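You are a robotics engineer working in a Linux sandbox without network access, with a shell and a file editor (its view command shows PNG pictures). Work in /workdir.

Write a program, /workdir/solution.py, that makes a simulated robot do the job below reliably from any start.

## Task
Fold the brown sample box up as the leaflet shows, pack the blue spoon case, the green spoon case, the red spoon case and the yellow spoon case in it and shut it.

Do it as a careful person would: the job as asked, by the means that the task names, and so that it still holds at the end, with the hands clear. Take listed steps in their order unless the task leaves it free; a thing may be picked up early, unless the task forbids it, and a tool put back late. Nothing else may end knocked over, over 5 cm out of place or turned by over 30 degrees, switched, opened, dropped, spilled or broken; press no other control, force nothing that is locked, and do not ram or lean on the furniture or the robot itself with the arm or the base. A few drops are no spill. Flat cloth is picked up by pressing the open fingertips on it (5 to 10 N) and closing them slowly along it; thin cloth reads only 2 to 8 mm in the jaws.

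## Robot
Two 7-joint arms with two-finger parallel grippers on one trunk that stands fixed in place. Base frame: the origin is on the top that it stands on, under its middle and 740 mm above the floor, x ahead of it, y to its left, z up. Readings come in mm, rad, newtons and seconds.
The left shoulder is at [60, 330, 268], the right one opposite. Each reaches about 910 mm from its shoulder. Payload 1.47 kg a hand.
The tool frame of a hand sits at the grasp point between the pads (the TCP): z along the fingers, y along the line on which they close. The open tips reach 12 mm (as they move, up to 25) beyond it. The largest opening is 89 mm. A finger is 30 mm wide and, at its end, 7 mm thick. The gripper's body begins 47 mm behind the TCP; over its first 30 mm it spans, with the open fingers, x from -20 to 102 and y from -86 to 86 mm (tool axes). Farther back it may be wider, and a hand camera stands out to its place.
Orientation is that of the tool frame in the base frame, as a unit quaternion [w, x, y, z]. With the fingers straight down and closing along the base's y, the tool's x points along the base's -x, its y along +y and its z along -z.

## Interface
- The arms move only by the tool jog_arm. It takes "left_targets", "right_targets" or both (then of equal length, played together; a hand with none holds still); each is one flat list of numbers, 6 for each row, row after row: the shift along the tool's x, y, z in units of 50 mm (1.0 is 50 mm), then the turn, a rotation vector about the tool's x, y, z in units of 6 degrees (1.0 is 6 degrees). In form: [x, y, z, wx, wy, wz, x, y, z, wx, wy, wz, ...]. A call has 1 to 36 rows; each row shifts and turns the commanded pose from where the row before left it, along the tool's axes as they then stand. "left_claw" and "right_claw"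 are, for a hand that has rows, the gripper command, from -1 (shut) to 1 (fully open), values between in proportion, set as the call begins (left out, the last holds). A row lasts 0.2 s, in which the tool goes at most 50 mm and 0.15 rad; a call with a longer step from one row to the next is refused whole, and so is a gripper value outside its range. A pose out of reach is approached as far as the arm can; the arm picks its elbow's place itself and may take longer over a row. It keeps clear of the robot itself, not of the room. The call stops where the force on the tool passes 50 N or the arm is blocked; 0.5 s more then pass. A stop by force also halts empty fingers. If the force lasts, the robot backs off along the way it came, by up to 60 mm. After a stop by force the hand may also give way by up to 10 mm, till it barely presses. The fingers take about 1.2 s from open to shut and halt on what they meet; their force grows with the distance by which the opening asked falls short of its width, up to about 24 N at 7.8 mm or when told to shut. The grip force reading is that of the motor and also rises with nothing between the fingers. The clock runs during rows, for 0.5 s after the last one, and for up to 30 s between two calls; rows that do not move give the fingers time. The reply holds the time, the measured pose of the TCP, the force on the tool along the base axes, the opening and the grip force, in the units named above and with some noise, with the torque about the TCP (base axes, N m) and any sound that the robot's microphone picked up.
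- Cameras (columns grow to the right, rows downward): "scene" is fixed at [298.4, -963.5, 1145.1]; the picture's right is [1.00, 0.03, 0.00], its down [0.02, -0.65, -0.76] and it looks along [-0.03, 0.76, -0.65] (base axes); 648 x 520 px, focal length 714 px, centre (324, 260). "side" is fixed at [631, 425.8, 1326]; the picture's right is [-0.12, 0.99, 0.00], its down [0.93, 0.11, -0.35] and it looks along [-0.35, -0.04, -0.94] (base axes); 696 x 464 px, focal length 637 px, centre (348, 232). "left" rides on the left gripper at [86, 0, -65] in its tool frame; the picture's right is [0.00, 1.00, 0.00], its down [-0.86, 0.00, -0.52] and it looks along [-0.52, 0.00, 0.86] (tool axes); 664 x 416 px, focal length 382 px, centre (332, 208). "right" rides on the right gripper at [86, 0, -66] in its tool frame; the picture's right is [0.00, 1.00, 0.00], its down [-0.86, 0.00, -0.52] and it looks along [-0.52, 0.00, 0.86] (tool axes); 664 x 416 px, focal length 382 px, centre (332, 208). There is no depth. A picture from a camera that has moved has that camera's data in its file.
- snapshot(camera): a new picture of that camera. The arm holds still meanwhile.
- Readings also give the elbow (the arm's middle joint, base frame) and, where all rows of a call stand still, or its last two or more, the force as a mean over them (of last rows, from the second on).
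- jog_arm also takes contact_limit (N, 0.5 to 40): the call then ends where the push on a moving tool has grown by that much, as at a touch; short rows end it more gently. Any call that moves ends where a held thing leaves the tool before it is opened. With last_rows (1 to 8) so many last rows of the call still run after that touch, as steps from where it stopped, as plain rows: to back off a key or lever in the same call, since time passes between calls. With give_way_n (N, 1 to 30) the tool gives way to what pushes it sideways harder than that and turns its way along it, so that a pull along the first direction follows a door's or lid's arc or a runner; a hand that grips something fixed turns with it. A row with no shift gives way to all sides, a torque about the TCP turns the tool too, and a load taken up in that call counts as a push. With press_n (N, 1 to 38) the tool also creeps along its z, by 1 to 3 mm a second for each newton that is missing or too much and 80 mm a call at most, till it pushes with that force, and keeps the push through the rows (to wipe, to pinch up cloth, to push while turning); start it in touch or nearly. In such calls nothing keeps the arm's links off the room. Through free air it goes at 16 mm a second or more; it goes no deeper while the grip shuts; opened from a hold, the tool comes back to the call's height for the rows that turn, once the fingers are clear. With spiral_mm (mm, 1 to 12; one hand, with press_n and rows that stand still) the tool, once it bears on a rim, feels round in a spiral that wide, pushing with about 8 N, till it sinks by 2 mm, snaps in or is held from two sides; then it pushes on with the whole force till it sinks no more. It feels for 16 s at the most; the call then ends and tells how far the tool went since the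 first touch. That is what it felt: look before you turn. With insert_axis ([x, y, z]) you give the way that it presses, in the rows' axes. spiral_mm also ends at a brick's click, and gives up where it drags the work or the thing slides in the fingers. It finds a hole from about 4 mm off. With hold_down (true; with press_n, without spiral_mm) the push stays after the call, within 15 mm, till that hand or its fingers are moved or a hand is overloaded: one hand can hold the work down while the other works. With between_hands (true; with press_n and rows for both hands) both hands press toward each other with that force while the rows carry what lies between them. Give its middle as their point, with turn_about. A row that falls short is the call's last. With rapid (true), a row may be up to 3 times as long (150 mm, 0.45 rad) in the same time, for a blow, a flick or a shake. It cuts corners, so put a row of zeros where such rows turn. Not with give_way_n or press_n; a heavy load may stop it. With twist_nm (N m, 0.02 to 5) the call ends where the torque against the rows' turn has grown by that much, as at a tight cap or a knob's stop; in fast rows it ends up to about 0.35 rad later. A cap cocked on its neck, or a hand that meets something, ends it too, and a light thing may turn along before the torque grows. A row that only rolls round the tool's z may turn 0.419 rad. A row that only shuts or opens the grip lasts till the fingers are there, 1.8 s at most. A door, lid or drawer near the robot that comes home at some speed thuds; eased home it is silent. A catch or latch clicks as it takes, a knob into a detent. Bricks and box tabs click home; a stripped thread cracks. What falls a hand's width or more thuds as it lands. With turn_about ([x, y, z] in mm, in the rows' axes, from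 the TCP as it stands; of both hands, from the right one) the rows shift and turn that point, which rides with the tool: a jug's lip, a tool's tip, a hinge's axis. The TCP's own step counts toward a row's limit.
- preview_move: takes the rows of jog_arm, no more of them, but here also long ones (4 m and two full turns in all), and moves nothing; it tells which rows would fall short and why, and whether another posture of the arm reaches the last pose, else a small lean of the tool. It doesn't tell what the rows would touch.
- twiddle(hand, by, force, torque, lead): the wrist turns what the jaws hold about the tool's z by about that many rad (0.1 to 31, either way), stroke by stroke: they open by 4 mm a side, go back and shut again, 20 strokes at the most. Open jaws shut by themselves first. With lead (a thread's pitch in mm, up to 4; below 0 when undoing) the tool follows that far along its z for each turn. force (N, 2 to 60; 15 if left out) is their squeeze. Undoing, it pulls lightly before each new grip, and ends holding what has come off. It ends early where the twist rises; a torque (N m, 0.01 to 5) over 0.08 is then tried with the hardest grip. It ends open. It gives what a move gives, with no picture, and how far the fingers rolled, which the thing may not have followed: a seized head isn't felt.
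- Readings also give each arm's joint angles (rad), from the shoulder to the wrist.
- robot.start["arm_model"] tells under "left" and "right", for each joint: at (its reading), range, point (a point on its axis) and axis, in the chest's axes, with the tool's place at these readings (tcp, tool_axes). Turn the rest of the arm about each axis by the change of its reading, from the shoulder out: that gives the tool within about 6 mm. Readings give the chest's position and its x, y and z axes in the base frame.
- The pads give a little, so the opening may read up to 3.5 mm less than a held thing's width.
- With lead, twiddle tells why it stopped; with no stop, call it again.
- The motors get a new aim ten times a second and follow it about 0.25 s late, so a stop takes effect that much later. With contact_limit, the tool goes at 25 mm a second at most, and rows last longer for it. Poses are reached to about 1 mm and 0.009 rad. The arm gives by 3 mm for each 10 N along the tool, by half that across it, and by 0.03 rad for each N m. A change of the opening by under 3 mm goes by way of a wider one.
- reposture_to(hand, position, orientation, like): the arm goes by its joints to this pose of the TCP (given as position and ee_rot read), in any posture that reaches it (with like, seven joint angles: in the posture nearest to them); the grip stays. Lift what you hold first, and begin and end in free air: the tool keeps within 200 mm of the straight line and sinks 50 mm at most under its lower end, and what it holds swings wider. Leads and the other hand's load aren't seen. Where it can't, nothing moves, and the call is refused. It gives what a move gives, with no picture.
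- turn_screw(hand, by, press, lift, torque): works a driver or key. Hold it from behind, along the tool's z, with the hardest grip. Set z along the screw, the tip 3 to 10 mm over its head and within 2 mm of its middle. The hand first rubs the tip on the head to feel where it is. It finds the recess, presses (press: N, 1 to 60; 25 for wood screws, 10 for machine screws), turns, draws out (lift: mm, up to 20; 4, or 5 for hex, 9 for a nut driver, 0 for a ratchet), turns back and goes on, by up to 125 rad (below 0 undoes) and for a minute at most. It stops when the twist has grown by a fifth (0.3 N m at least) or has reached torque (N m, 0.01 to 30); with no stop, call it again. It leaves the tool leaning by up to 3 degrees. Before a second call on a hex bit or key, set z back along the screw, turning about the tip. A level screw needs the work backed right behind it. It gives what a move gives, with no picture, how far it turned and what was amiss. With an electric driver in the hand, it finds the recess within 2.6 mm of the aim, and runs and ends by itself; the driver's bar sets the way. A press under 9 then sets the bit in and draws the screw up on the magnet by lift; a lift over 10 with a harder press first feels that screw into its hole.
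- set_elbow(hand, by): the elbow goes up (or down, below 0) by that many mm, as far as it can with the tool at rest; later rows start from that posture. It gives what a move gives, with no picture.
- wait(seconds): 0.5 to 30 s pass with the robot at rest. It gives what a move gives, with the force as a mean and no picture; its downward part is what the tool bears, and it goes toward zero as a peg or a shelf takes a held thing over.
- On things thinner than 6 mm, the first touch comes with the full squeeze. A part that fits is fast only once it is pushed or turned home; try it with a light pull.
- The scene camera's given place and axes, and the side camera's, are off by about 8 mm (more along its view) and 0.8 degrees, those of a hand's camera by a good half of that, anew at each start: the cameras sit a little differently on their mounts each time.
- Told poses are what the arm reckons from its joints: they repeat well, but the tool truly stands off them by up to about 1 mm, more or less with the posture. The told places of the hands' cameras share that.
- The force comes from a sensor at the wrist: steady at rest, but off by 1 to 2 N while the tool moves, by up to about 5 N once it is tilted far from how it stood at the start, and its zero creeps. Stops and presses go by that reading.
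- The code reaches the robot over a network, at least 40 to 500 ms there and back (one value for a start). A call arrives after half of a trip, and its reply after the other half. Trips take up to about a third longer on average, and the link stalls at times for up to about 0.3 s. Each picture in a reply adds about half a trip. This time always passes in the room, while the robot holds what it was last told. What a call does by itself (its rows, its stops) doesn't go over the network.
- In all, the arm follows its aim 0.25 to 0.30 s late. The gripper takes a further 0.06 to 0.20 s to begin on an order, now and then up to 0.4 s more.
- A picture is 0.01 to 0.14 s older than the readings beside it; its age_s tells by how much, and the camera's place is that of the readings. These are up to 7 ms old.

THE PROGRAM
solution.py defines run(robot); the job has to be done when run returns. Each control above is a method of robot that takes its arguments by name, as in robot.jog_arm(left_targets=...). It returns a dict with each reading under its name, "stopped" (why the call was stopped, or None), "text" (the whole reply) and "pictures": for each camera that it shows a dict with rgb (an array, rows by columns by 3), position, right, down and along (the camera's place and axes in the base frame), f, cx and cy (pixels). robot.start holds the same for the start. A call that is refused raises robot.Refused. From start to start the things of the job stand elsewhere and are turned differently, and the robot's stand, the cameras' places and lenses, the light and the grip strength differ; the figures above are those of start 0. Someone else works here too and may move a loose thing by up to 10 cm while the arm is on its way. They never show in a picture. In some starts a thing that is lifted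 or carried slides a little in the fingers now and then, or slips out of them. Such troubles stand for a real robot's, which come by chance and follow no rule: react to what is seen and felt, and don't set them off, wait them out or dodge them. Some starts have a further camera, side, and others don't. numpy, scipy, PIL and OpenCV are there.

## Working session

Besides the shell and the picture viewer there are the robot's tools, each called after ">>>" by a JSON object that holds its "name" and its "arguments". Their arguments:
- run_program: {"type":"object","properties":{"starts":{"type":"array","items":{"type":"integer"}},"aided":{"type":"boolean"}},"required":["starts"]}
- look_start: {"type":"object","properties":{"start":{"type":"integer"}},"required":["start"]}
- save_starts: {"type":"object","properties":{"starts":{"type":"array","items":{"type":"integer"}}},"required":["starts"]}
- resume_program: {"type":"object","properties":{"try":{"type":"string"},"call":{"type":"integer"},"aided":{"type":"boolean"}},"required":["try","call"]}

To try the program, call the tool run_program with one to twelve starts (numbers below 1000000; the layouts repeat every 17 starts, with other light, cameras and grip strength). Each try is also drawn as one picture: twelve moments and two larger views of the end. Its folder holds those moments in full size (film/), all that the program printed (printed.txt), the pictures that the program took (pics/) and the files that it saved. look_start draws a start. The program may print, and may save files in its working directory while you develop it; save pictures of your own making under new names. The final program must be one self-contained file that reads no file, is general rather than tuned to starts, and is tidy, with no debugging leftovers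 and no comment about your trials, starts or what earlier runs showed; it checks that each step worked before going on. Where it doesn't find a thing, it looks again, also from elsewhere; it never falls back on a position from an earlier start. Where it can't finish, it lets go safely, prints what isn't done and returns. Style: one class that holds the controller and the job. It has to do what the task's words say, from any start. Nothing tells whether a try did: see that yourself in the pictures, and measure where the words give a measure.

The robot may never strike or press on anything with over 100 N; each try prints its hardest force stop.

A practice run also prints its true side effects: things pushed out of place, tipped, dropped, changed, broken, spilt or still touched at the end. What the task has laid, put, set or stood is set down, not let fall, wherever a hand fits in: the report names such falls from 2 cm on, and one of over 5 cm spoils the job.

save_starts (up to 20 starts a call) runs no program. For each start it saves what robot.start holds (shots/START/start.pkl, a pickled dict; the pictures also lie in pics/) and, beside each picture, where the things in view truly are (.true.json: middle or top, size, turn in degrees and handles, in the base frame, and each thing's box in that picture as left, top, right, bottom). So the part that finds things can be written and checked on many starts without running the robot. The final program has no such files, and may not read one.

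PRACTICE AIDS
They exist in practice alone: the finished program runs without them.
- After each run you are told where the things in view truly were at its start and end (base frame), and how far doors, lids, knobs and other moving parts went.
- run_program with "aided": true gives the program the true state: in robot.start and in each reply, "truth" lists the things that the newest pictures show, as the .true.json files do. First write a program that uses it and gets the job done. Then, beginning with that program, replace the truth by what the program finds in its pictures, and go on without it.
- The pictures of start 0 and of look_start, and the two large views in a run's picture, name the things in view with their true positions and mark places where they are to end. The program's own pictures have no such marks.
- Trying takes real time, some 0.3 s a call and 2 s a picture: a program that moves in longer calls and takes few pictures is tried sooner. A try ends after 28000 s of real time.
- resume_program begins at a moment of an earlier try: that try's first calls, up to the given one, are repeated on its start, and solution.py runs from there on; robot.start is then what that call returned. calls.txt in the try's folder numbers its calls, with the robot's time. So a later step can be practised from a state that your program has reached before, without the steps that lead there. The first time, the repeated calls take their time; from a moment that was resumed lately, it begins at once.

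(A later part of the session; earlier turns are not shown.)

```bash
cd /workdir; cat src/f_ops.py
```

```text
    def move_box(self, steps):
        """Slide the box by one leg of its way to a place that suits the next steps."""
        failed = []
        self.grip(dict.fromkeys(HANDS, 0))
        while True:
            plan = self.plan_move(steps, failed)
            later = [placed(place, above(plan.pose, z)) for place in plan.leg[::-2] for z in (0, HOVER)]
            with suppress(NoWay):
                self.travel({plan.hand: placed(self.place, above(plan.pose, HOVER))}, later)
                break
            failed.append(plan.layer)
        self.confirm([plan.hand])
        (self.slide if self.done else self.drag)(plan.hand, plan.pose, plan.leg)
        self.let_go()
        self.locate([plan.hand])

    def slide(self, hand, pose, leg):
        """Pinch a wall and lead the box through these places, as far as the elbow keeps its posture."""
        self.pinch(hand, pose, 6 if 'front wall' in self.done else 1.5)
        pose = moved(pose, UP)
        for first in range(1, len(leg), 3):
            self.jog({hand: [placed(place, pose) for place in leg[first:first + 3]]}, step=14)
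            self.place = leg[first:first + 3][-1]
            if norm(self.force(hand)[:2]) > 12:
                raise Trouble('the box is stuck')
            if self.gap(hand) < 1:
                raise Trouble('the box has slipped out of the fingers')
            if norm(self.posture(hand, *stack([self.aim[hand]]))[0][3][0] - self.last[hand + '_elbow']) > 130:
                break

    def drag(self, hand, pose, leg):
        """Press the open fingers on the flat blank and draw it a stretch along these places; it lags behind them."""
        self.grip({hand: DRAG_GAP})
        self.press(hand, pose, 11)
        for self.place in [*leg[1:8], leg[:8][-1]]:
            with suppress(Trouble):  # fingers that catch end only this step
                self.go(hand, [level(pose, self.aim[hand][0][2])], step=14, limit=22)
            self.bear(hand, 11)

    # ------------------------------------------------------------------ touching the box

    def begin(self, way, hand):
        """Bring both hands over their first poses and make sure of the box's place."""
        self.grip(dict.fromkeys(HANDS, 0))
        self.travel({name: placed(self.place, above(poses[0], HOVER))
                     for name, poses in ((hand, way.work), (OTHER[hand], way.hold))})
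        self.confirm(HANDS)

    def descend(self, hand, *poses):
        """Come straight down to a pose and go on through any further ones; a touch on the way stops the hand."""
        self.go(hand, [above(poses[0], self.aim[hand][0][2]), above(poses[0], min(HOVER, self.aim[hand][0][2]))])
        self.tare(hand)
        self.go(hand, poses, step=5, limit=7)

    def bear(self, hand, newtons):
        """Bring the downward push of a hand to about this force."""
        for _ in range(9):
            missing = newtons - self.force(hand)[2]
            if -8 < missing < 3:
                return
            self.nudge(hand, -UP * np.clip(missing / 4, -3, 4), step=1)
        raise Trouble('the %s hand finds nothing to press on' % hand)

    def press(self, hand, pose, newtons):
        self.descend(hand, moved(pose, 7 * UP))
        self.go(hand, [moved(pose, UP)], step=1)
        self.bear(hand, newtons)

    def pinch(self, hand, pose, thickness):
        """Take hold of standing card that is at least this thick."""
        self.grip({hand: 24})
        self.descend(hand, moved(pose, -32 * pose[1][:, 2]), pose)
        self.grip({hand: 0})
        if not thickness < self.gap(hand) < thickness + 8:
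            raise Trouble('the %s hand has not got the card' % hand)

    def let_go(self, hands=HANDS):
        """Open a pinch, ease off a press and rise."""
        low = [hand for hand in hands if self.aim[hand][0][2] < HOVER - 1]
        self.grip({hand: 24 for hand in hands if 1 < self.gap(hand) < 18})
        if low:
            self.jog({hand: [moved(self.aim[hand], -10 * self.aim[hand][1][:, 2])] for hand in low}, step=5)
            self.rise(low)

    def catch_edge(self, hand, at, out, length, angle, newtons):
        """Set the fingertips on the table beside a low panel and push them against its edge."""
        self.descend(hand, at(length + 12, 4))
        self.go(hand, [at(length + 12, -.6)], step=.8)
        for _ in range(3):
            if self.force(hand)[2] < 1:
                self.nudge(hand, -.6 * UP)
        self.nudge(hand, -(6.5 + length * (1 - cos(angle))) * out, step=1)
        for _ in range(7):
            missing = newtons - self.force(hand) @ out
            if missing > 1.5:
                self.nudge(hand, -out * min(3, missing / 3), step=.5)

    def prise(self, hand, at, out, length, resting):
        """Catch the edge of a low panel by friction and bend it so far that it stays off the table."""
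        for newtons in (12, 14, 10):
            self.catch_edge(hand, at, out, length, resting, newtons)
            angles = [resting] + [angle for angle in (9, 20, 34, 50) if angle > resting + 4]
            for angle, goal in zip(angles, angles[1:]):
                start, edge = self.aim[hand], [out * cos(a) + UP * sin(a) for a in np.linspace(angle, goal, 6)]
                push = self.force(hand) @ edge[0]
                if push < 1.5:
                    break
                inward = np.clip((newtons - push) / 4, -1.5, 1.5) * edge[0]
                self.jog({hand: [moved(start, yaw(self.place[2]) @ (length * (edge[k] - edge[0]) - inward * k / 5))
                                 for k in range(1, 6)]})
            self.nudge(hand, 10 * (out + UP))
            self.go(hand, [at(length + 14, 45)])
            if push >= 1.5:
                return
            resting = angle / 5
        raise Trouble('the edge slips off the fingers')

    def settle(self, name, least):
        """Rise, see how a crease stands, and note its step as done if it is bent far enough."""
        self.let_go()
        if name in ('back wall', 'lid'):
            self.overlook()
        self.look(HANDS, outcomes(name))
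        if self.folds[name] < least:
            raise Trouble('the %s stands at only %.0f degrees' % (name, self.folds[name]))
        self.done.add(name)

    # ------------------------------------------------------------------ the steps

    def crease(self, name, way, hand):
        """Lift a side, a wing or the flap and fold it right over, so that it springs back to upright."""
        at, length = way.at, way.length
        self.begin(way, hand)
        self.press(OTHER[hand], way.hold[0], 27)
        self.confirm([hand], slack=3)
        if self.folds.get(name, 0) < 25:
            self.prise(hand, at, way.out, length, max(0, self.folds.get(name, 0)))
        self.go(hand, [at(length + 14, 45), at(length + 14, 3)], step=15)
        radius, last = (33, 171) if 'side' in name else (28, 168 if 'wing' in name else 152)
        path = [at(length * cos(a) + 8, max(3, length * sin(a) - 14)) for a in range(20, 81, 10)]
        path += [at(radius * cos(a) + 1.5 * sin(a) + 6.5 * min(1, (180 - a) / 30), 1.5 + radius * sin(a) - 1.5 * cos(a))
                 for a in np.linspace(90, last, 10)]
        self.go(hand, path, step=6, rest=SETTING // 3 if 'wing' in name else 1)
        self.nudge(hand, 60 * UP, step=15)
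        self.settle(name, 58 if name == 'flap' else 65)

    def tuck_ear(self, name, way, hand):
        """Sweep an ear round into the box, so that it springs back to square."""
        self.begin(way, hand)
        self.press(OTHER[hand], way.hold[0], 20)
        self.confirm([hand], slack=3)
        self.descend(hand, way.path[0])
        self.go(hand, way.path[1:], rest=SETTING if 'back' in name else 1)
        self.go(hand, way.path[-2:-10:-2])
        self.settle(name, 55)

    def roll_front(self, name, way, hand):
        """Stand the front wall up, roll its top over the ears, pinch the inner wall home and press its tabs in."""
        at, clicks = way.at, self.clicks
        self.begin(way, hand)
        self.press(OTHER[hand], way.hold[0], 25)
        self.confirm([hand], slack=3)
        if self.folds.get(name, 0) < 15:
            self.lift_front(hand, way)
        over = [at(90.5 + 33 * cos(a), 48.5 + 33 * sin(a)) for a in range(100, 161, 15)]
        if self.folds[name] < 70:
            self.go(hand, [at(167, 110), at(167, 58)], gap=40)
            self.go(hand, [at(127, 68), at(97, 78), *over], step=6)
        else:
            self.go(hand, [above(over[-1], HOVER), over[-1]], gap=40, step=20)
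        for _ in range(3):
            for gap, u, height in ((40, 55, 50), (40, 52, 38), (40, 51, 28), (34, 52, 20), (29, 54, 14), (29, 55, 6)):
                self.bear(OTHER[hand], 25)
                self.steer(hand, at(u, height), gap=gap, step=3)
            # The inner wall's edge has to ride over the floor, so the shutting fingers draw it up a little.
            for u, height in ((61, 5), (64, 8), (66, 11), (67, 15), (67, 20), (66, 26)):
                if self.gap(hand) > 12:
                    self.go(hand, [at(u, height)], gap=0, step=2, rest=3)
            thickness = self.gap(hand)
            self.grip({hand: 24 if thickness < 12 else 40})
            if thickness < 12:
                break
        if not 6 < thickness < 12:
            raise Trouble('the front wall is %.0f mm thick' % thickness)
        self.folds.update(ROLLED)
        self.let_go([hand])
        self.grip({hand: 0})
        self.confirm([hand], slack=6)
        self.press(hand, at(63.5, 52), 30)
        self.settle(name, 80)
        if self.clicks == clicks and self.tries[name] < 2:
            self.done.remove(name)
            raise Trouble('the tabs did not click home')

    def lift_front(self, hand, way):
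        """Prise the inner wall's edge up, take it and bend the front wall once, so that it stays off the table."""
        at, raised = way.at, sum(self.folds.get(name, 0) for name in ('front wall', 'wall top', 'inner wall'))
        if raised < 30:
            self.prise(hand, way.edge, U, 52, max(0, raised))
        self.go(hand, [at(149, 40)], gap=60, rest=4)
        self.descend(hand, at(149, 1.5))
        # The outer finger rises with the edge, which would stick on it if it went level.
        self.go(hand, [at(85 + 52 * cos(a), max(2, 52 * sin(a) - 18)) for a in (20, 30, 40, 50)], step=4)
        self.go(hand, [at(114, 22)], gap=0, rest=5)
        if not 1.5 < self.gap(hand) < 9:
            raise Trouble('the inner wall did not stand up between the fingers')
        self.go(hand, [at(67 + 47 * cos(a), 21 + 47 * sin(a)) for a in range(10, 91, 10)], step=5)
        self.go(hand, [at(72, 74)], gap=40, rest=3)
        self.go(hand, [at(85, 110)])
        self.folds.update({'front wall': 25.0, 'wall top': 20.0, 'inner wall': 0.0})

    def pack(self, colour, way, hand):
        """Set a case down in its place in the box."""
        self.carry(colour, way.grasp, way.work[0], into_box=True)
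        self.cases[colour] = spread(self.place, way.slot[None])[0] + UP * (self.place[2] + 90)
        self.spot_cases([self.snap(hand)], [colour])
        if not self.note_packed(colour):
            raise Trouble('the %s case lies outside the box' % colour)
        self.vacant.append(way.grasp.case)

    def draw_out(self, colour):
        """Take a case that stands too near an arm's foot by its ends, and set it down where a packed one stood."""
        for spot, grasp, turn in itertools.product(self.vacant, self.grasps(colour, CASE_LENGTH), (90, -90)):
            goal = placed(spot + UP * turn, grasp.held)
            if self.can_grasp(grasp.hand, goal, CASE_LENGTH):
                self.carry(colour, grasp, goal)
                self.cases[colour] = spot
                return
        raise Trouble('the %s case cannot be reached' % colour)

    def carry(self, colour, grasp, goal, into_box=False):
        """Take a case and set it down in a pose of the base frame or the box frame; if that fails, put it back."""
        def target():
            return placed(self.place, goal) if into_box else goal

        hand, taken = grasp.hand, self.take(colour, grasp)
        self.load[hand] = 12.0
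        try:
            self.rise([hand])
            self.travel({hand: above(target(), HOVER)}, [target()])
            if into_box:
                self.confirm([hand])
            self.set_down(hand, target())
        except Trouble:
            if self.gap(hand) > 10:
                self.rise([hand])
                self.travel({hand: above(taken, HOVER)})
                self.set_down(hand, taken)
            raise
        finally:
            self.load[hand] = 0.0
        self.rise([hand])

    def take(self, colour, grasp):
        """Look at a case from close by and shut the fingers on it; gives the pose in which it was taken."""
        hand = grasp.hand
        self.grip(dict.fromkeys(HANDS, 0))
        self.travel({hand: self.approach(grasp.pose)}, [grasp.pose])
        self.grip({hand: grasp.width + GRASP_PLAY})
        if not self.spot_cases([self.snap(hand)], [colour]) and self.tries[colour] % 2 == 0:
            del self.cases[colour]
            raise Trouble('the %s case is not where it was' % colour)
        shift = self.cases[colour] - grasp.case
        shift[2] = wrap(shift[2], 180)
        if abs(shift).max() > 12:
            raise Trouble('the %s case has moved' % colour)
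        pose = placed(grasp.case * (1, 1, 0) + shift, moved(grasp.pose, grasp.case * (-1, -1, 0)))
        del self.cases[colour]
        self.jog({hand: [self.approach(pose), moved(pose, -30 * pose[1][:, 2])]}, step=20)
        self.jog({hand: [pose]}, step=5, limit=7)
        self.grip({hand: 0})
        if not 14 < self.gap(hand) < grasp.width + 5:
            self.grip({hand: grasp.width + GRASP_PLAY})
            raise Trouble('the %s case is not in the fingers' % colour)
        return pose

    def note_packed(self, colour):
        """Note a case as packed if it lies within the box's walls."""
        spot = (self.cases[colour] - self.place) * (1, 1, 0) @ yaw(self.place[2])
        if 'front wall' in self.done and -58 < spot[0] < 50 and abs(spot[1]) < 80:
            self.packed.append(spot)
            self.done.add(colour)
        return colour in self.done

    def set_down(self, hand, pose):
        """Lower the held case till it stands, and open the fingers a little."""
        if self.gap(hand) < 10:
            raise Trouble('the case has slipped out')
        self.jog({hand: [above(pose, self.aim[hand][0][2])]})
        try:
            self.jog({hand: [moved(pose, -UP)]}, step=5, limit=6)
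        except Trouble:
            if self.gap(hand) < 10 or self.aim[hand][0][2] > pose[0][2] + (22 if self.packed else 12):
                raise
        self.grip({hand: self.gap(hand) + 8})

    def raise_back(self, name, way, hand):
        """Lift the lid by its flap, then push it up till the back wall stands, which creases both."""
        self.begin(way, hand)
        self.pinch(OTHER[hand], way.hold[0], 6)
        self.confirm([hand], slack=3)
        self.descend(hand, way.ears[0])
        self.go(hand, way.ears[1:], step=10)  # ears that stick out would block the wall
        self.rise([hand])
        if self.lid_height() < 25:
            self.done.remove('flap')  # it has to be creased anew if it cannot be taken
            self.pinch(hand, way.pinch[0], 1.5)
            self.done.add('flap')
            self.go(hand, way.pinch[1:] + way.pinch[-2:3:-1], step=10)
            self.grip({hand: 30})
            self.jog({hand: [moved(self.aim[hand], -56 * self.aim[hand][1][:, 2])]})
            self.folds.update({'back wall': 7.0, 'lid': 8.0})
        self.go(hand, [above(way.work[2], 135)], gap=0)
        self.descend(hand, way.work[2])
        self.go(hand, way.push, step=10)
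        self.go(hand, [moved(pose, -3 * U) for pose in way.push[-4:4:-2]])
        self.nudge(hand, -40 * U)
        self.settle(name, 18)

    def shut_lid(self, name, way, hand):
        """Push the lid over against a hand that stops the box, tuck the flap in with that hand and press the lid home."""
        other, press, stop = OTHER[hand], way.press, way.stop
        self.begin(way, hand)
        self.grip({hand: 84, other: 80})
        self.descend(other, way.hold[0])
        self.go(other, [stop(69, 33.5)], step=5)
        self.descend(hand, way.work[0])
        self.go(hand, way.push, step=10)
        self.go(hand, [press(55, -15), press(62, -5), press(68)], step=5)
        self.go(other, [stop(92, 35), stop(92, 98), stop(76, 93)], step=10)
        self.go(other, [stop(67, 80), stop(59, 73), stop(53, 68)], step=3)
        self.go(hand, [press(76)], step=1.5, limit=12)
        self.go(other, [stop(80, 72), stop(90, 85)], step=8)
        for angle in (80, 84, 87, 90, 92):
            self.go(hand, [press(angle)], step=1.5)
            if self.force(hand)[2] > 12:
                raise Trouble('the lid jams at %d degrees' % angle)
        self.last = self.robot.wait(seconds=5)
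        self.nudge(hand, 12 * UP - 2 * U, step=2)
        self.nudge(hand, 40 * UP - 20 * U, step=6)
        self.settle(name, 84)
```

```bash
cd /workdir; cat src/c_motion.py src/g_job.py src/h_run.py
```

```text
    # ------------------------------------------------------------------ moving the arms

    def pose(self, hand):
        w, x, y, z = self.last[hand + '_ee_rot']
        return np.array(self.last[hand + '_position'], float), Rotation.from_quat([x, y, z, w]).as_matrix()

    def joints(self, hand):
        return np.array(self.last[hand + '_joint angles'], float)

    def gap(self, hand):
        return self.last[hand + '_finger_gap']

    def force(self, hand):
        """The force on the tool since it was last tared, in the box frame."""
        return (np.array(self.last[hand + '_ft_force'], float) - self.zero[hand]) @ yaw(self.place[2])

    def tare(self, hand):
        self.zero[hand] = np.array(self.last[hand + '_ft_force'], float)

    def jog(self, paths, step=40.0, gaps=None, rest=0, limit=None, check=True):
        """Move hands through lists of poses; a hand without any keeps its aim, and so its push."""
        ways = {hand: subdivided([self.aim[hand], *paths.get(hand, ())], step) for hand in HANDS}
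        count = max(map(len, ways.values())) + rest
        ways = {hand: way + way[-1:] * (count - len(way)) for hand, way in ways.items()}
        extra = {hand + '_claw': float(np.clip(2 * gap / FULL_GAP - 1, -1, 1)) for hand, gap in (gaps or {}).items()}
        if limit:
            extra['contact_limit'] = limit
        for first in range(0, count - 1, 36):
            targets = {hand + '_targets': rows(way[first:first + 37]) for hand, way in ways.items()}
            self.last = self.robot.jog_arm(**targets, **extra)
            self.clicks += self.last['text'].count('click')
            eased = re.search(r'row (\d+).*left the tool', self.last['stopped'] or '')
            if eased and not any(self.load.values()):  # card that gives way between the fingers ends a call too
                self.aim = {hand: self.pose(hand) for hand in HANDS}
                left = min(first + int(eased[1]) + 1, count - 1)
                return self.jog({hand: way[left:] for hand, way in ways.items()}, step, None, 0, limit)
            if self.last['stopped']:
                break
        self.arrive({hand: path[-1] for hand, path in paths.items()}, check)

    def arrive(self, goals, check=True):
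        """Note the new aims, or raise if the last call was stopped or fell short of them."""
        if self.last['stopped']:
            self.aim = {hand: self.pose(hand) for hand in HANDS}
            raise Trouble(self.last['stopped'])
        self.aim.update(goals)
        for hand, goal in goals.items():
            short = norm(self.pose(hand)[0] - goal[0])
            if check and short > 6 + .7 * norm(self.last[hand + '_ft_force']):
                self.jog({hand: [self.pose(hand)]}, check=False)
                self.aim[hand] = self.pose(hand)
                raise Trouble('the %s hand stayed %.0f mm short of its aim' % (hand, short))

    def go(self, hand, poses, gap=None, **options):
        """Move one hand through poses of the box frame."""
        self.jog({hand: [placed(self.place, pose) for pose in poses]},
                 gaps=None if gap is None else {hand: gap}, **options)

    def nudge(self, hand, by, **options):
        """Shift one hand's aim along the axes of the box frame."""
        self.jog({hand: [moved(self.aim[hand], yaw(self.place[2]) @ by)]}, **options)

    def steer(self, hand, pose, **options):
        """Move to a pose of the box frame, aiming off by as much as the load bends the arm aside."""
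        bent = np.clip((self.aim[hand][0] - self.pose(hand)[0]) * (1, 1, 0), -8, 8)
        self.go(hand, [moved(pose, bent @ yaw(self.place[2]))], **options)

    def grip(self, gaps):
        """Open or shut hands and give the fingers time."""
        change = max((abs(gap - self.gap(hand)) for hand, gap in gaps.items()), default=0)
        if change > 1:
            self.jog({}, gaps=gaps, rest=2 + int(change / 14))

    def rise(self, hands=HANDS, height=HOVER):
        self.jog({hand: [above(self.aim[hand], height)] for hand in hands}, step=25)

    def overlook(self, hands=HANDS):
        """Rise as high as there is room, for a wider view."""
        for hand in hands:
            poses = [above(self.aim[hand], height) for height in np.linspace(HOVER, LOOKOUT, 7)[1:]]
            apart = self.apart(self.balls_at(hand, poses, self.gap(hand)), self.balls_now(OTHER[hand]))[:, 0]
            free = np.minimum(self.room(hand, *stack(poses), self.gap(hand)), apart - 15) > 0
            if free[0]:
                self.jog({hand: [poses[np.argmin(np.r_[free, False]) - 1]]})

    # ------------------------------------------------------------------ reach and clearance

    def links(self, hand, joints):
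        """TCP, tool axes, wrist and elbow for a stack of joint angles."""
        q = np.atleast_2d(joints) * MIRROR[hand]
        upper = Rotation.from_euler('ZYZ', q[:, :3])
        lower = upper * Rotation.from_euler('YZ', q[:, 3:5] * (1, 0))
        last = lower * Rotation.from_euler('ZY', q[:, 4:6])
        elbow = self.shoulder[hand] + upper.apply(UPPER_ARM)
        wrist = elbow + lower.apply(FOREARM)
        turns = (last * Rotation.from_rotvec(np.outer(q[:, 6] + np.pi, UP))).as_matrix()
        return wrist + last.apply(WRIST), turns, wrist, elbow

    def posture(self, hand, points, turns, passing=False):
        """For stacked poses with the elbow up: the links, the joint angles and the margin of reach.

        In poses that are only passed, the wrist may straighten: the arm then swings its elbow aside.
        """
        shoulder, fingers = self.shoulder[hand], turns[:, :, 2]
        upper, lower = norm(UPPER_ARM), norm(FOREARM)
        back = points - fingers * WRIST[2]
        outward = unit((back - shoulder) * (1, 1, 0))
        aside = unit(outward - fingers * dot(outward, fingers)[:, None])
        for _ in range(4):
            wrist = back + aside * WRIST[0]
            span, ahead = norm(wrist - shoulder), unit((wrist - shoulder) * (1, 1, 0))
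            corner = np.arccos(np.clip((upper ** 2 + span ** 2 - lower ** 2) / (2 * upper * span), -1, 1))
            rise = np.arcsin((wrist - shoulder)[:, 2] / span) + corner
            elbow = shoulder + upper * (ahead * np.cos(rise)[:, None] + UP * np.sin(rise)[:, None])
            fall = np.arctan2((wrist - elbow)[:, 2], dot(wrist - elbow, ahead)) + np.arctan(FOREARM[0] / FOREARM[2])
            forearm = ahead * np.cos(fall)[:, None] + UP * np.sin(fall)[:, None]
            across = forearm - fingers * dot(forearm, fingers)[:, None]
            bend = dot(across, aside)
            aside = unit(aside + 2 * unit(across) * np.sign(bend)[:, None])
        roll = np.arctan2(dot(aside, turns[:, :, 1]), dot(aside, turns[:, :, 0]))
        pitch = np.arctan2(UPPER_ARM[2], UPPER_ARM[0]) - rise
        sideways, hinge = np.cross(UP, ahead), np.cross(aside, fingers)
        joints = np.stack([np.radians(bearing(ahead)), pitch, 0 * pitch, np.pi / 2 - pitch - fall,
                           np.arctan2(dot(np.cross(sideways, hinge), forearm), dot(sideways, hinge)),
                           np.arctan2(bend, dot(forearm, fingers)), -roll], -1) * MIRROR[hand]
        wrist_margin = np.where(passing & (bend < .3), 99, np.minimum(100 * (2.9 - abs(roll)), 250 * (bend - .12)))
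        margin = np.min([span - 150, 632 - span, dot(wrist - shoulder, outward) - 60, wrist_margin], axis=0)
        return (points, turns, wrist, elbow), joints, margin

    def balls(self, hand, links, gap):
        """The middles of the balls that stand for an arm, those of the hand first."""
        points, turns, wrist, elbow = links
        local = HAND[:, :3] + np.outer(HAND[:, 4], V) * gap
        arm = [wrist + (elbow - wrist) * t for t in (0, .25, .5, .75, 1)] + [(elbow + self.shoulder[hand]) / 2]
        return np.concatenate([points[:, None] + local @ turns.transpose(0, 2, 1), np.stack(arm, 1)], 1)

    def balls_at(self, hand, poses, gap):
        return self.balls(hand, self.posture(hand, *stack(poses))[0], gap)

    def balls_now(self, hand):
        return self.balls(hand, self.pose_links(hand), self.gap(hand))

    def pose_links(self, hand):
        return stack([self.pose(hand)]) + self.links(hand, self.joints(hand))[2:]

    def clearance(self, hand, balls, first=0):
        """How far each stack of balls keeps from the room's things, from this ball on, and from the robot."""
        cells = np.moveaxis((balls - MAP_CORNER) / CELL, -1, 0)
        clear = ndimage.map_coordinates(self.field, cells, order=1, mode='nearest')
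        clear[:, :first] = np.inf
        kept = np.interp(balls[:, :len(HAND), 2], (80, 110), (83, 72))  # what the robot keeps free round its feet
        clear[:, :len(HAND)] = np.minimum(clear[:, :len(HAND)], self.off_feet(balls[:, :len(HAND)], kept))
        off = balls - self.shoulder[OTHER[hand]]
        off -= UP * np.clip(off[..., 2:], 0, 110)
        return (np.minimum(clear, norm(off) - SHOULDER_RADIUS) - RADII).min(1)

    def off_feet(self, points, radius=FOOT_RADIUS):
        """How far points stay from the arms' columns and the plugs behind them."""
        x, y, z = np.moveaxis(points, -1, 0)
        ahead, aside = x - self.shoulder['left'][0], abs(y) - self.shoulder['left'][1]
        plug = np.sqrt((ahead + 70) ** 2 + aside ** 2 + (z - 25) ** 2) - 35
        return np.minimum(np.hypot(ahead, aside) - radius, plug)

    def room(self, hand, points, turns, gap=0.0, first=0):
        """For stacked poses, the lesser of the margin of reach and the clearance."""
        links, _, margin = self.posture(hand, points, turns)
        return np.minimum(margin, self.clearance(hand, self.balls(hand, links, gap), first))

    @staticmethod
    def apart(mine, theirs, hands=True):
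        """The clearance between two arms, for each posture of one against each of the other."""
        a, b = mine.reshape(-1, 3), theirs.reshape(-1, 3)
        off = np.sqrt(np.maximum(dot(a, a)[:, None] + dot(b, b) - 2 * a @ b.T, 0))
        off = off.reshape(*mine.shape[:2], *theirs.shape[:2])
        if not hands:
            off[:, :WRIST_BALLS, :, :WRIST_BALLS] = np.inf
        return (off - RADII[:, None, None] - RADII).min(axis=(1, 3))

    # ------------------------------------------------------------------ travelling

    def route(self, hand, start, joints, goal, other):
        """Poses to pass on a free way up, across by the joints and down, or None."""
        box = cKDTree(spread(self.place, edges(self.folds))) if self.place is not None else None

        def free(balls):
            off = (box.query(balls)[0] - RADII).min(1) - self.load[hand] if box else np.full(len(balls), 99.0)
            return np.array([self.clearance(hand, balls), self.apart(balls, other)[:, 0], off]).min(1)

        ends = np.r_[self.balls(hand, self.links(hand, joints), self.gap(hand)), self.balls_at(hand, [goal], self.gap(hand))]
        needed = np.minimum(free(ends) - 4, (0, 15, 20))
        foot = self.shoulder[hand] * (1, 1, 0)
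        detours = [(0, None), *itertools.product((.5, 0, 1), (400, 300, 235, 500))]
        ceiling = max(LOOKOUT, start[0][2], goal[0][2]) + 20 if self.done else np.inf
        for shift, (share, radius), height in itertools.product((above, level), detours, (HOVER, 190, 235, LOOKOUT)):
            way = [shift(start, height), shift(goal, height)]
            if radius:
                middle = self.links(hand, (1 - share, share) @ self.posture(hand, *stack(way))[1])
                way.insert(1, (foot + unit((middle[0][0] - foot) * (1, 1, 0)) * radius + UP * height, middle[1][0]))
            _, stops, margin = self.posture(hand, *stack([start, *way, goal]))
            rise = stops[1] - stops[0]
            stops[:2] = joints, joints + rise * (abs(rise).max() < 1)
            passed = np.concatenate([np.linspace(a, b, 12) for a, b in zip(stops, stops[1:])])
            links = self.links(hand, passed)
            heights = links[0][12:-12, 2]
            if (margin[1:-1].min() >= min(0, margin[[0, -1]].min()) - 5
                    and HOVER - 25 < heights.min() and heights.max() < ceiling
                    and np.all(free(self.balls(hand, links, self.gap(hand))) >= needed)):
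                return way + [goal]
        return None

    def follow(self, hand, way):
        """Take a route: straight up, across by the joints where it is far, and straight down."""
        if norm(way[0][0] - self.aim[hand][0]) > 2:
            self.jog({hand: way[:1]}, step=25)
        for pose in way[1:-1]:
            like = self.posture(hand, *stack([pose]))[1][0]
            if abs(like - self.joints(hand)).max() < .3:
                self.jog({hand: [pose]})
                continue
            x, y, z, w = Rotation.from_matrix(pose[1]).as_quat().tolist()
            self.aim[OTHER[hand]] = self.pose(OTHER[hand])
            try:
                self.last = self.robot.reposture_to(hand=hand, position=pose[0].tolist(), orientation=[w, x, y, z],
                                                    like=like.tolist())
            except self.robot.Refused as refusal:
                raise NoWay('the %s arm was refused its way: %s' % (hand, refusal))
            self.arrive({hand: pose})
        if norm(way[-1][0] - way[-2][0]) > 2:
            self.jog({hand: way[-1:]}, step=25)

    def rests(self, hand, avoid):
        """Poses in which an arm may wait clear of some postures of the other, the best first."""
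        foot = self.shoulder[hand] * (1, 1, 0)
        roll = self.joints(hand)[6] * MIRROR[hand][6]
        poses = [(foot + heading(angle) * radius + UP * height, axes(-UP, heading(angle - np.degrees(turn))))
                 for angle in range(-90, 91, 15) for radius in (270, 330, 400) for height in (170, 250)
                 for turn in (np.clip(roll, -2.6, 2.6), 0, 1.5, -1.5)]
        links, joints, margin = self.posture(hand, *stack(poses))
        balls = self.balls(hand, links, self.gap(hand))
        room, apart = np.minimum(margin, self.clearance(hand, balls)), self.apart(balls, avoid).min(1)
        merit = np.minimum(apart, 90) + np.minimum(room, 25) - 10 * abs(joints - self.joints(hand)).sum(1)
        return [poses[i] for i in np.argsort(-merit) if room[i] > 3 and apart[i] > 5][:1]

    def travel(self, goals, later=()):
        """Bring hands to poses of the base frame; an idle arm also makes way for the later poses of the other."""
        goals = dict(goals)
        ends = {hand: self.balls_at(hand, [goal, *later], self.gap(hand)) for hand, goal in goals.items()}
        for hand in HANDS:
            if hand not in goals and self.apart(self.balls_now(hand), ends[OTHER[hand]]).min() < 40:
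                goals.update({hand: pose for pose in self.rests(hand, ends[OTHER[hand]])})
        asides = [[(hand, pose) for pose in self.rests(
            hand, np.concatenate([self.balls_now(OTHER[hand]), ends.get(OTHER[hand], self.balls_now(OTHER[hand]))]))]
            for hand in HANDS]
        for before in ([], *asides, asides[0] + asides[1], asides[1] + asides[0]):
            for order in itertools.permutations(goals.items()):
                at = {hand: (self.aim[hand], self.joints(hand)) for hand in HANDS}
                balls, legs = {hand: self.balls_now(hand) for hand in HANDS}, []
                for hand, goal in before + list(order):
                    end = self.balls_at(hand, [goal], self.gap(hand))
                    way = self.apart(end, balls[OTHER[hand]]).min() > -3 and self.route(
                        hand, *at[hand], goal, balls[OTHER[hand]])
                    if not way:
                        break
                    legs.append((hand, way))
                    at[hand], balls[hand] = (goal, self.posture(hand, *stack([goal]))[1][0]), end
                else:
                    for hand, way in legs:
                        self.follow(hand, way)
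                    return
        raise NoWay('there is no free way for the arms')

    # ------------------------------------------------------------------ the job

    def survey(self):
        """Look round the table, find the box and the cases, and map what else stands there."""
        self.grip(dict.fromkeys(HANDS, 0))
        triples = []
        for hand, gain in self.views(AREA):
            triples.append(self.stereo(hand))
            if gain < .05 or len(triples) > 7:
                break
        shots = [triple[0] for triple in triples]
        self.balance(shots)
        if self.search(shots) < .4:
            self.find_box()
        self.fit(shots, reaches=(24, 12, 6))
        self.spot_cases(shots, HUES)
        self.map_room(triples)
        self.map_room(triples + self.calibrate(shots))
        self.find_cases(set(HUES) - set(self.spot_cases(shots, HUES)))

    def calibrate(self, shots=()):
        """Find how each hand's camera sits from pictures of the box from several sides; gives those pictures."""
        outline = spread(self.place, edges(self.folds)) * (1, 1, 0)
        triples = [self.stereo(hand) for hand in HANDS
                   for _, gain in itertools.islice(self.views(outline, [hand], again=.5), 2) if gain > .25]
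        own = [triple[0] for triple in triples]
        share = self.fit([*shots, *own], list(self.folds), (12, 12, 6, 4), calibrate=True)
        self.calibrated = len(own) == 4 and share > .6
        return triples

    def loose(self):
        """The creases whose angles the box's silhouette tells."""
        held = ROLLED if self.folds.get('inner wall', 0) > 80 else ()
        return [name for name, angle in self.folds.items() if name not in held and not ('ear' in name and angle > 70)]

    def lid_height(self):
        return lid_end(self.folds.get('back wall', 0), self.folds.get('lid', 0))[2]

    def look(self, hands, states=({},), strides=(), **options):
        """Fit the box to new pictures, in the best of some states of its creases; raises if it is not seen there."""
        shots, known = [self.snap(hand) for hand in hands], (self.place, self.folds)
        self.scan(shots, states, strides)
        if self.fit(shots, self.loose(), **options) < (.55 if strides else .45):
            self.place, self.folds = known
            raise Trouble('the box is not where it was')

    def confirm(self, hands, slack=10.0):
        """Make sure that the box has stayed in its place, as far as these hands' cameras show it."""
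        place = self.place
        if self.lid_height() > 60:
            self.overlook(hands)
        self.look(hands, doubt=1.0, slack=slack, reaches=(12, 6, 4) if slack > 5 else (6, 4))
        if norm((self.place - place) * (1, 1, 2)) > 15:
            raise Trouble('the box has moved')

    def locate(self, hands=HANDS, states=()):
        """Find the box again after it may have moved."""
        states = [{}, *states, *outcomes('back wall') * bool(self.lid_height() > 60)]
        try:
            self.overlook(hands)
            self.look(hands, states, STRIDES, reaches=(24, 12, 6, 4))
        except Trouble:
            self.find_box(states)

    def find_box(self, states=({},)):
        """Look for the box from where the hands are, then from elsewhere."""
        place, folds, shots = self.place, self.folds, []
        near = [self.discs(spread(place, edges(folds, spacing=80)) * (1, 1, 0), 60)] if self.calibrated else []
        for hand, _ in itertools.chain([(hand, 0) for hand in HANDS],
                                       *(itertools.islice(self.views(area), 5) for area in [*near, AREA])):
            shots = shots[-3:] + [self.snap(hand)]
            if len(shots) > 1 and self.search(shots) > .3:
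                found = []
                for self.place in [place] * len(near) + [self.place + UP * turn for turn in (0, 90, 180, 270)]:
                    self.folds = folds
                    found.append((self.scan(shots, states, STRIDES) * (1 if found else 1.03), self.place, self.folds))
                _, self.place, self.folds = max(found, key=lambda option: option[0])
                if self.fit(shots, self.loose(), (24, 12, 6, 4)) > .6:
                    return
            self.place, self.folds = place, folds
        raise Trouble('the box is nowhere to be seen')

    def find_cases(self, colours):
        """Look for cases, first round the others and then all over the table."""
        near = [self.discs(np.array(list(self.cases.values())) * (1, 1, 0), 80)] if self.cases else []
        views = itertools.chain(*(itertools.islice(self.views(area), count) for area, count in zip([*near, AREA], (4, 9))))
        while colours:
            hand, _ = next(views, (None, 0))
            if not hand:
                break
            colours = colours - set(self.spot_cases([self.snap(hand)], colours))
        if colours - set(self.cases):
            raise Trouble('a case is nowhere to be seen: ' + ', '.join(colours))

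    def attempt(self, steps):
        """Do the next step in the way that has most room, or move the box where there is none."""
        name, stances, act = steps[0]
        self.find_cases(set(HUES) - set(self.cases) - self.done)
        if name in HUES and self.note_packed(name):
            return
        if name in HUES and not self.grasps(name):
            self.draw_out(name)
        for _ in range(10):
            margins, options = self.leeway(name, stances(name), self.place[None], enough=99)
            ranked = sorted((self.effort(*option) - 4 * min(margin, 20), number)
                            for number, (margin, option) in enumerate(zip(margins[:, 0], options)) if margin > 0)
            if ranked and not self.is_barred(self.place[None])[0]:
                for _, number in np.roll(ranked[:4], -(self.tries[name] // 2), axis=0):
                    with suppress(NoWay):
                        return act(name, *options[int(number)])
                self.barred.append(self.place)
            self.move_box(steps)
            if not self.calibrated:
                self.calibrate()
        raise Trouble('the box does not come to a place where the %s can be reached' % name)

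    def effort(self, way, hand):
        """How far the arms have to turn to take up a stance."""
        return sum(5 * abs(self.posture(name, *stack([placed(self.place, poses[0])]))[1][0] - self.joints(name)).sum()
                   for name, poses in ((hand, way.work), (OTHER[hand], way.hold)) if poses)

    def withdraw(self):
        """Let go and rise, whatever the hands were doing; a hand that holds the box down goes last."""
        for hand in sorted(HANDS, key=lambda hand: -self.gap(hand)):
            with suppress(Trouble):
                if 1 < self.gap(hand) < 45 and self.aim[hand][0][2] < HOVER - 1:
                    self.grip({hand: self.gap(hand) + 16})
                self.let_go([hand])

    def recover(self, name, trouble):
        """Get ready for another try at a step: where there was no place for it, with less room kept round the arms."""
        self.tries[name] += 1
        if self.tries[name] > 8:
            raise trouble
        print('Trying the %s again: %s.' % (name, trouble))
        if isinstance(trouble, NoPlace):
            self.daring = min(self.daring + 5, 10)
        self.withdraw()
        self.locate(HANDS, outcomes(name) + outcomes(self.steps()[0][0]) * (name == 'back wall'))
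        self.barred = [self.place] if self.tries[name] == 4 else []

    def run(self):
        try:
            self.survey()
            while steps := self.steps():
                steps = steps if self.done else self.opening(steps)
                name = steps[0][0]
                try:
                    self.attempt(steps)
                    self.barred, self.daring = [], 0
                except Trouble as trouble:
                    self.recover(name, trouble)
            print('The box is folded, packed and shut.')
        except Trouble as trouble:
            print('Not done: %s (%s).' % (', '.join(step[0] for step in self.steps()), trouble))
            self.withdraw()
            with suppress(Trouble):
                self.overlook()


def run(robot):
    Job(robot).run()
```

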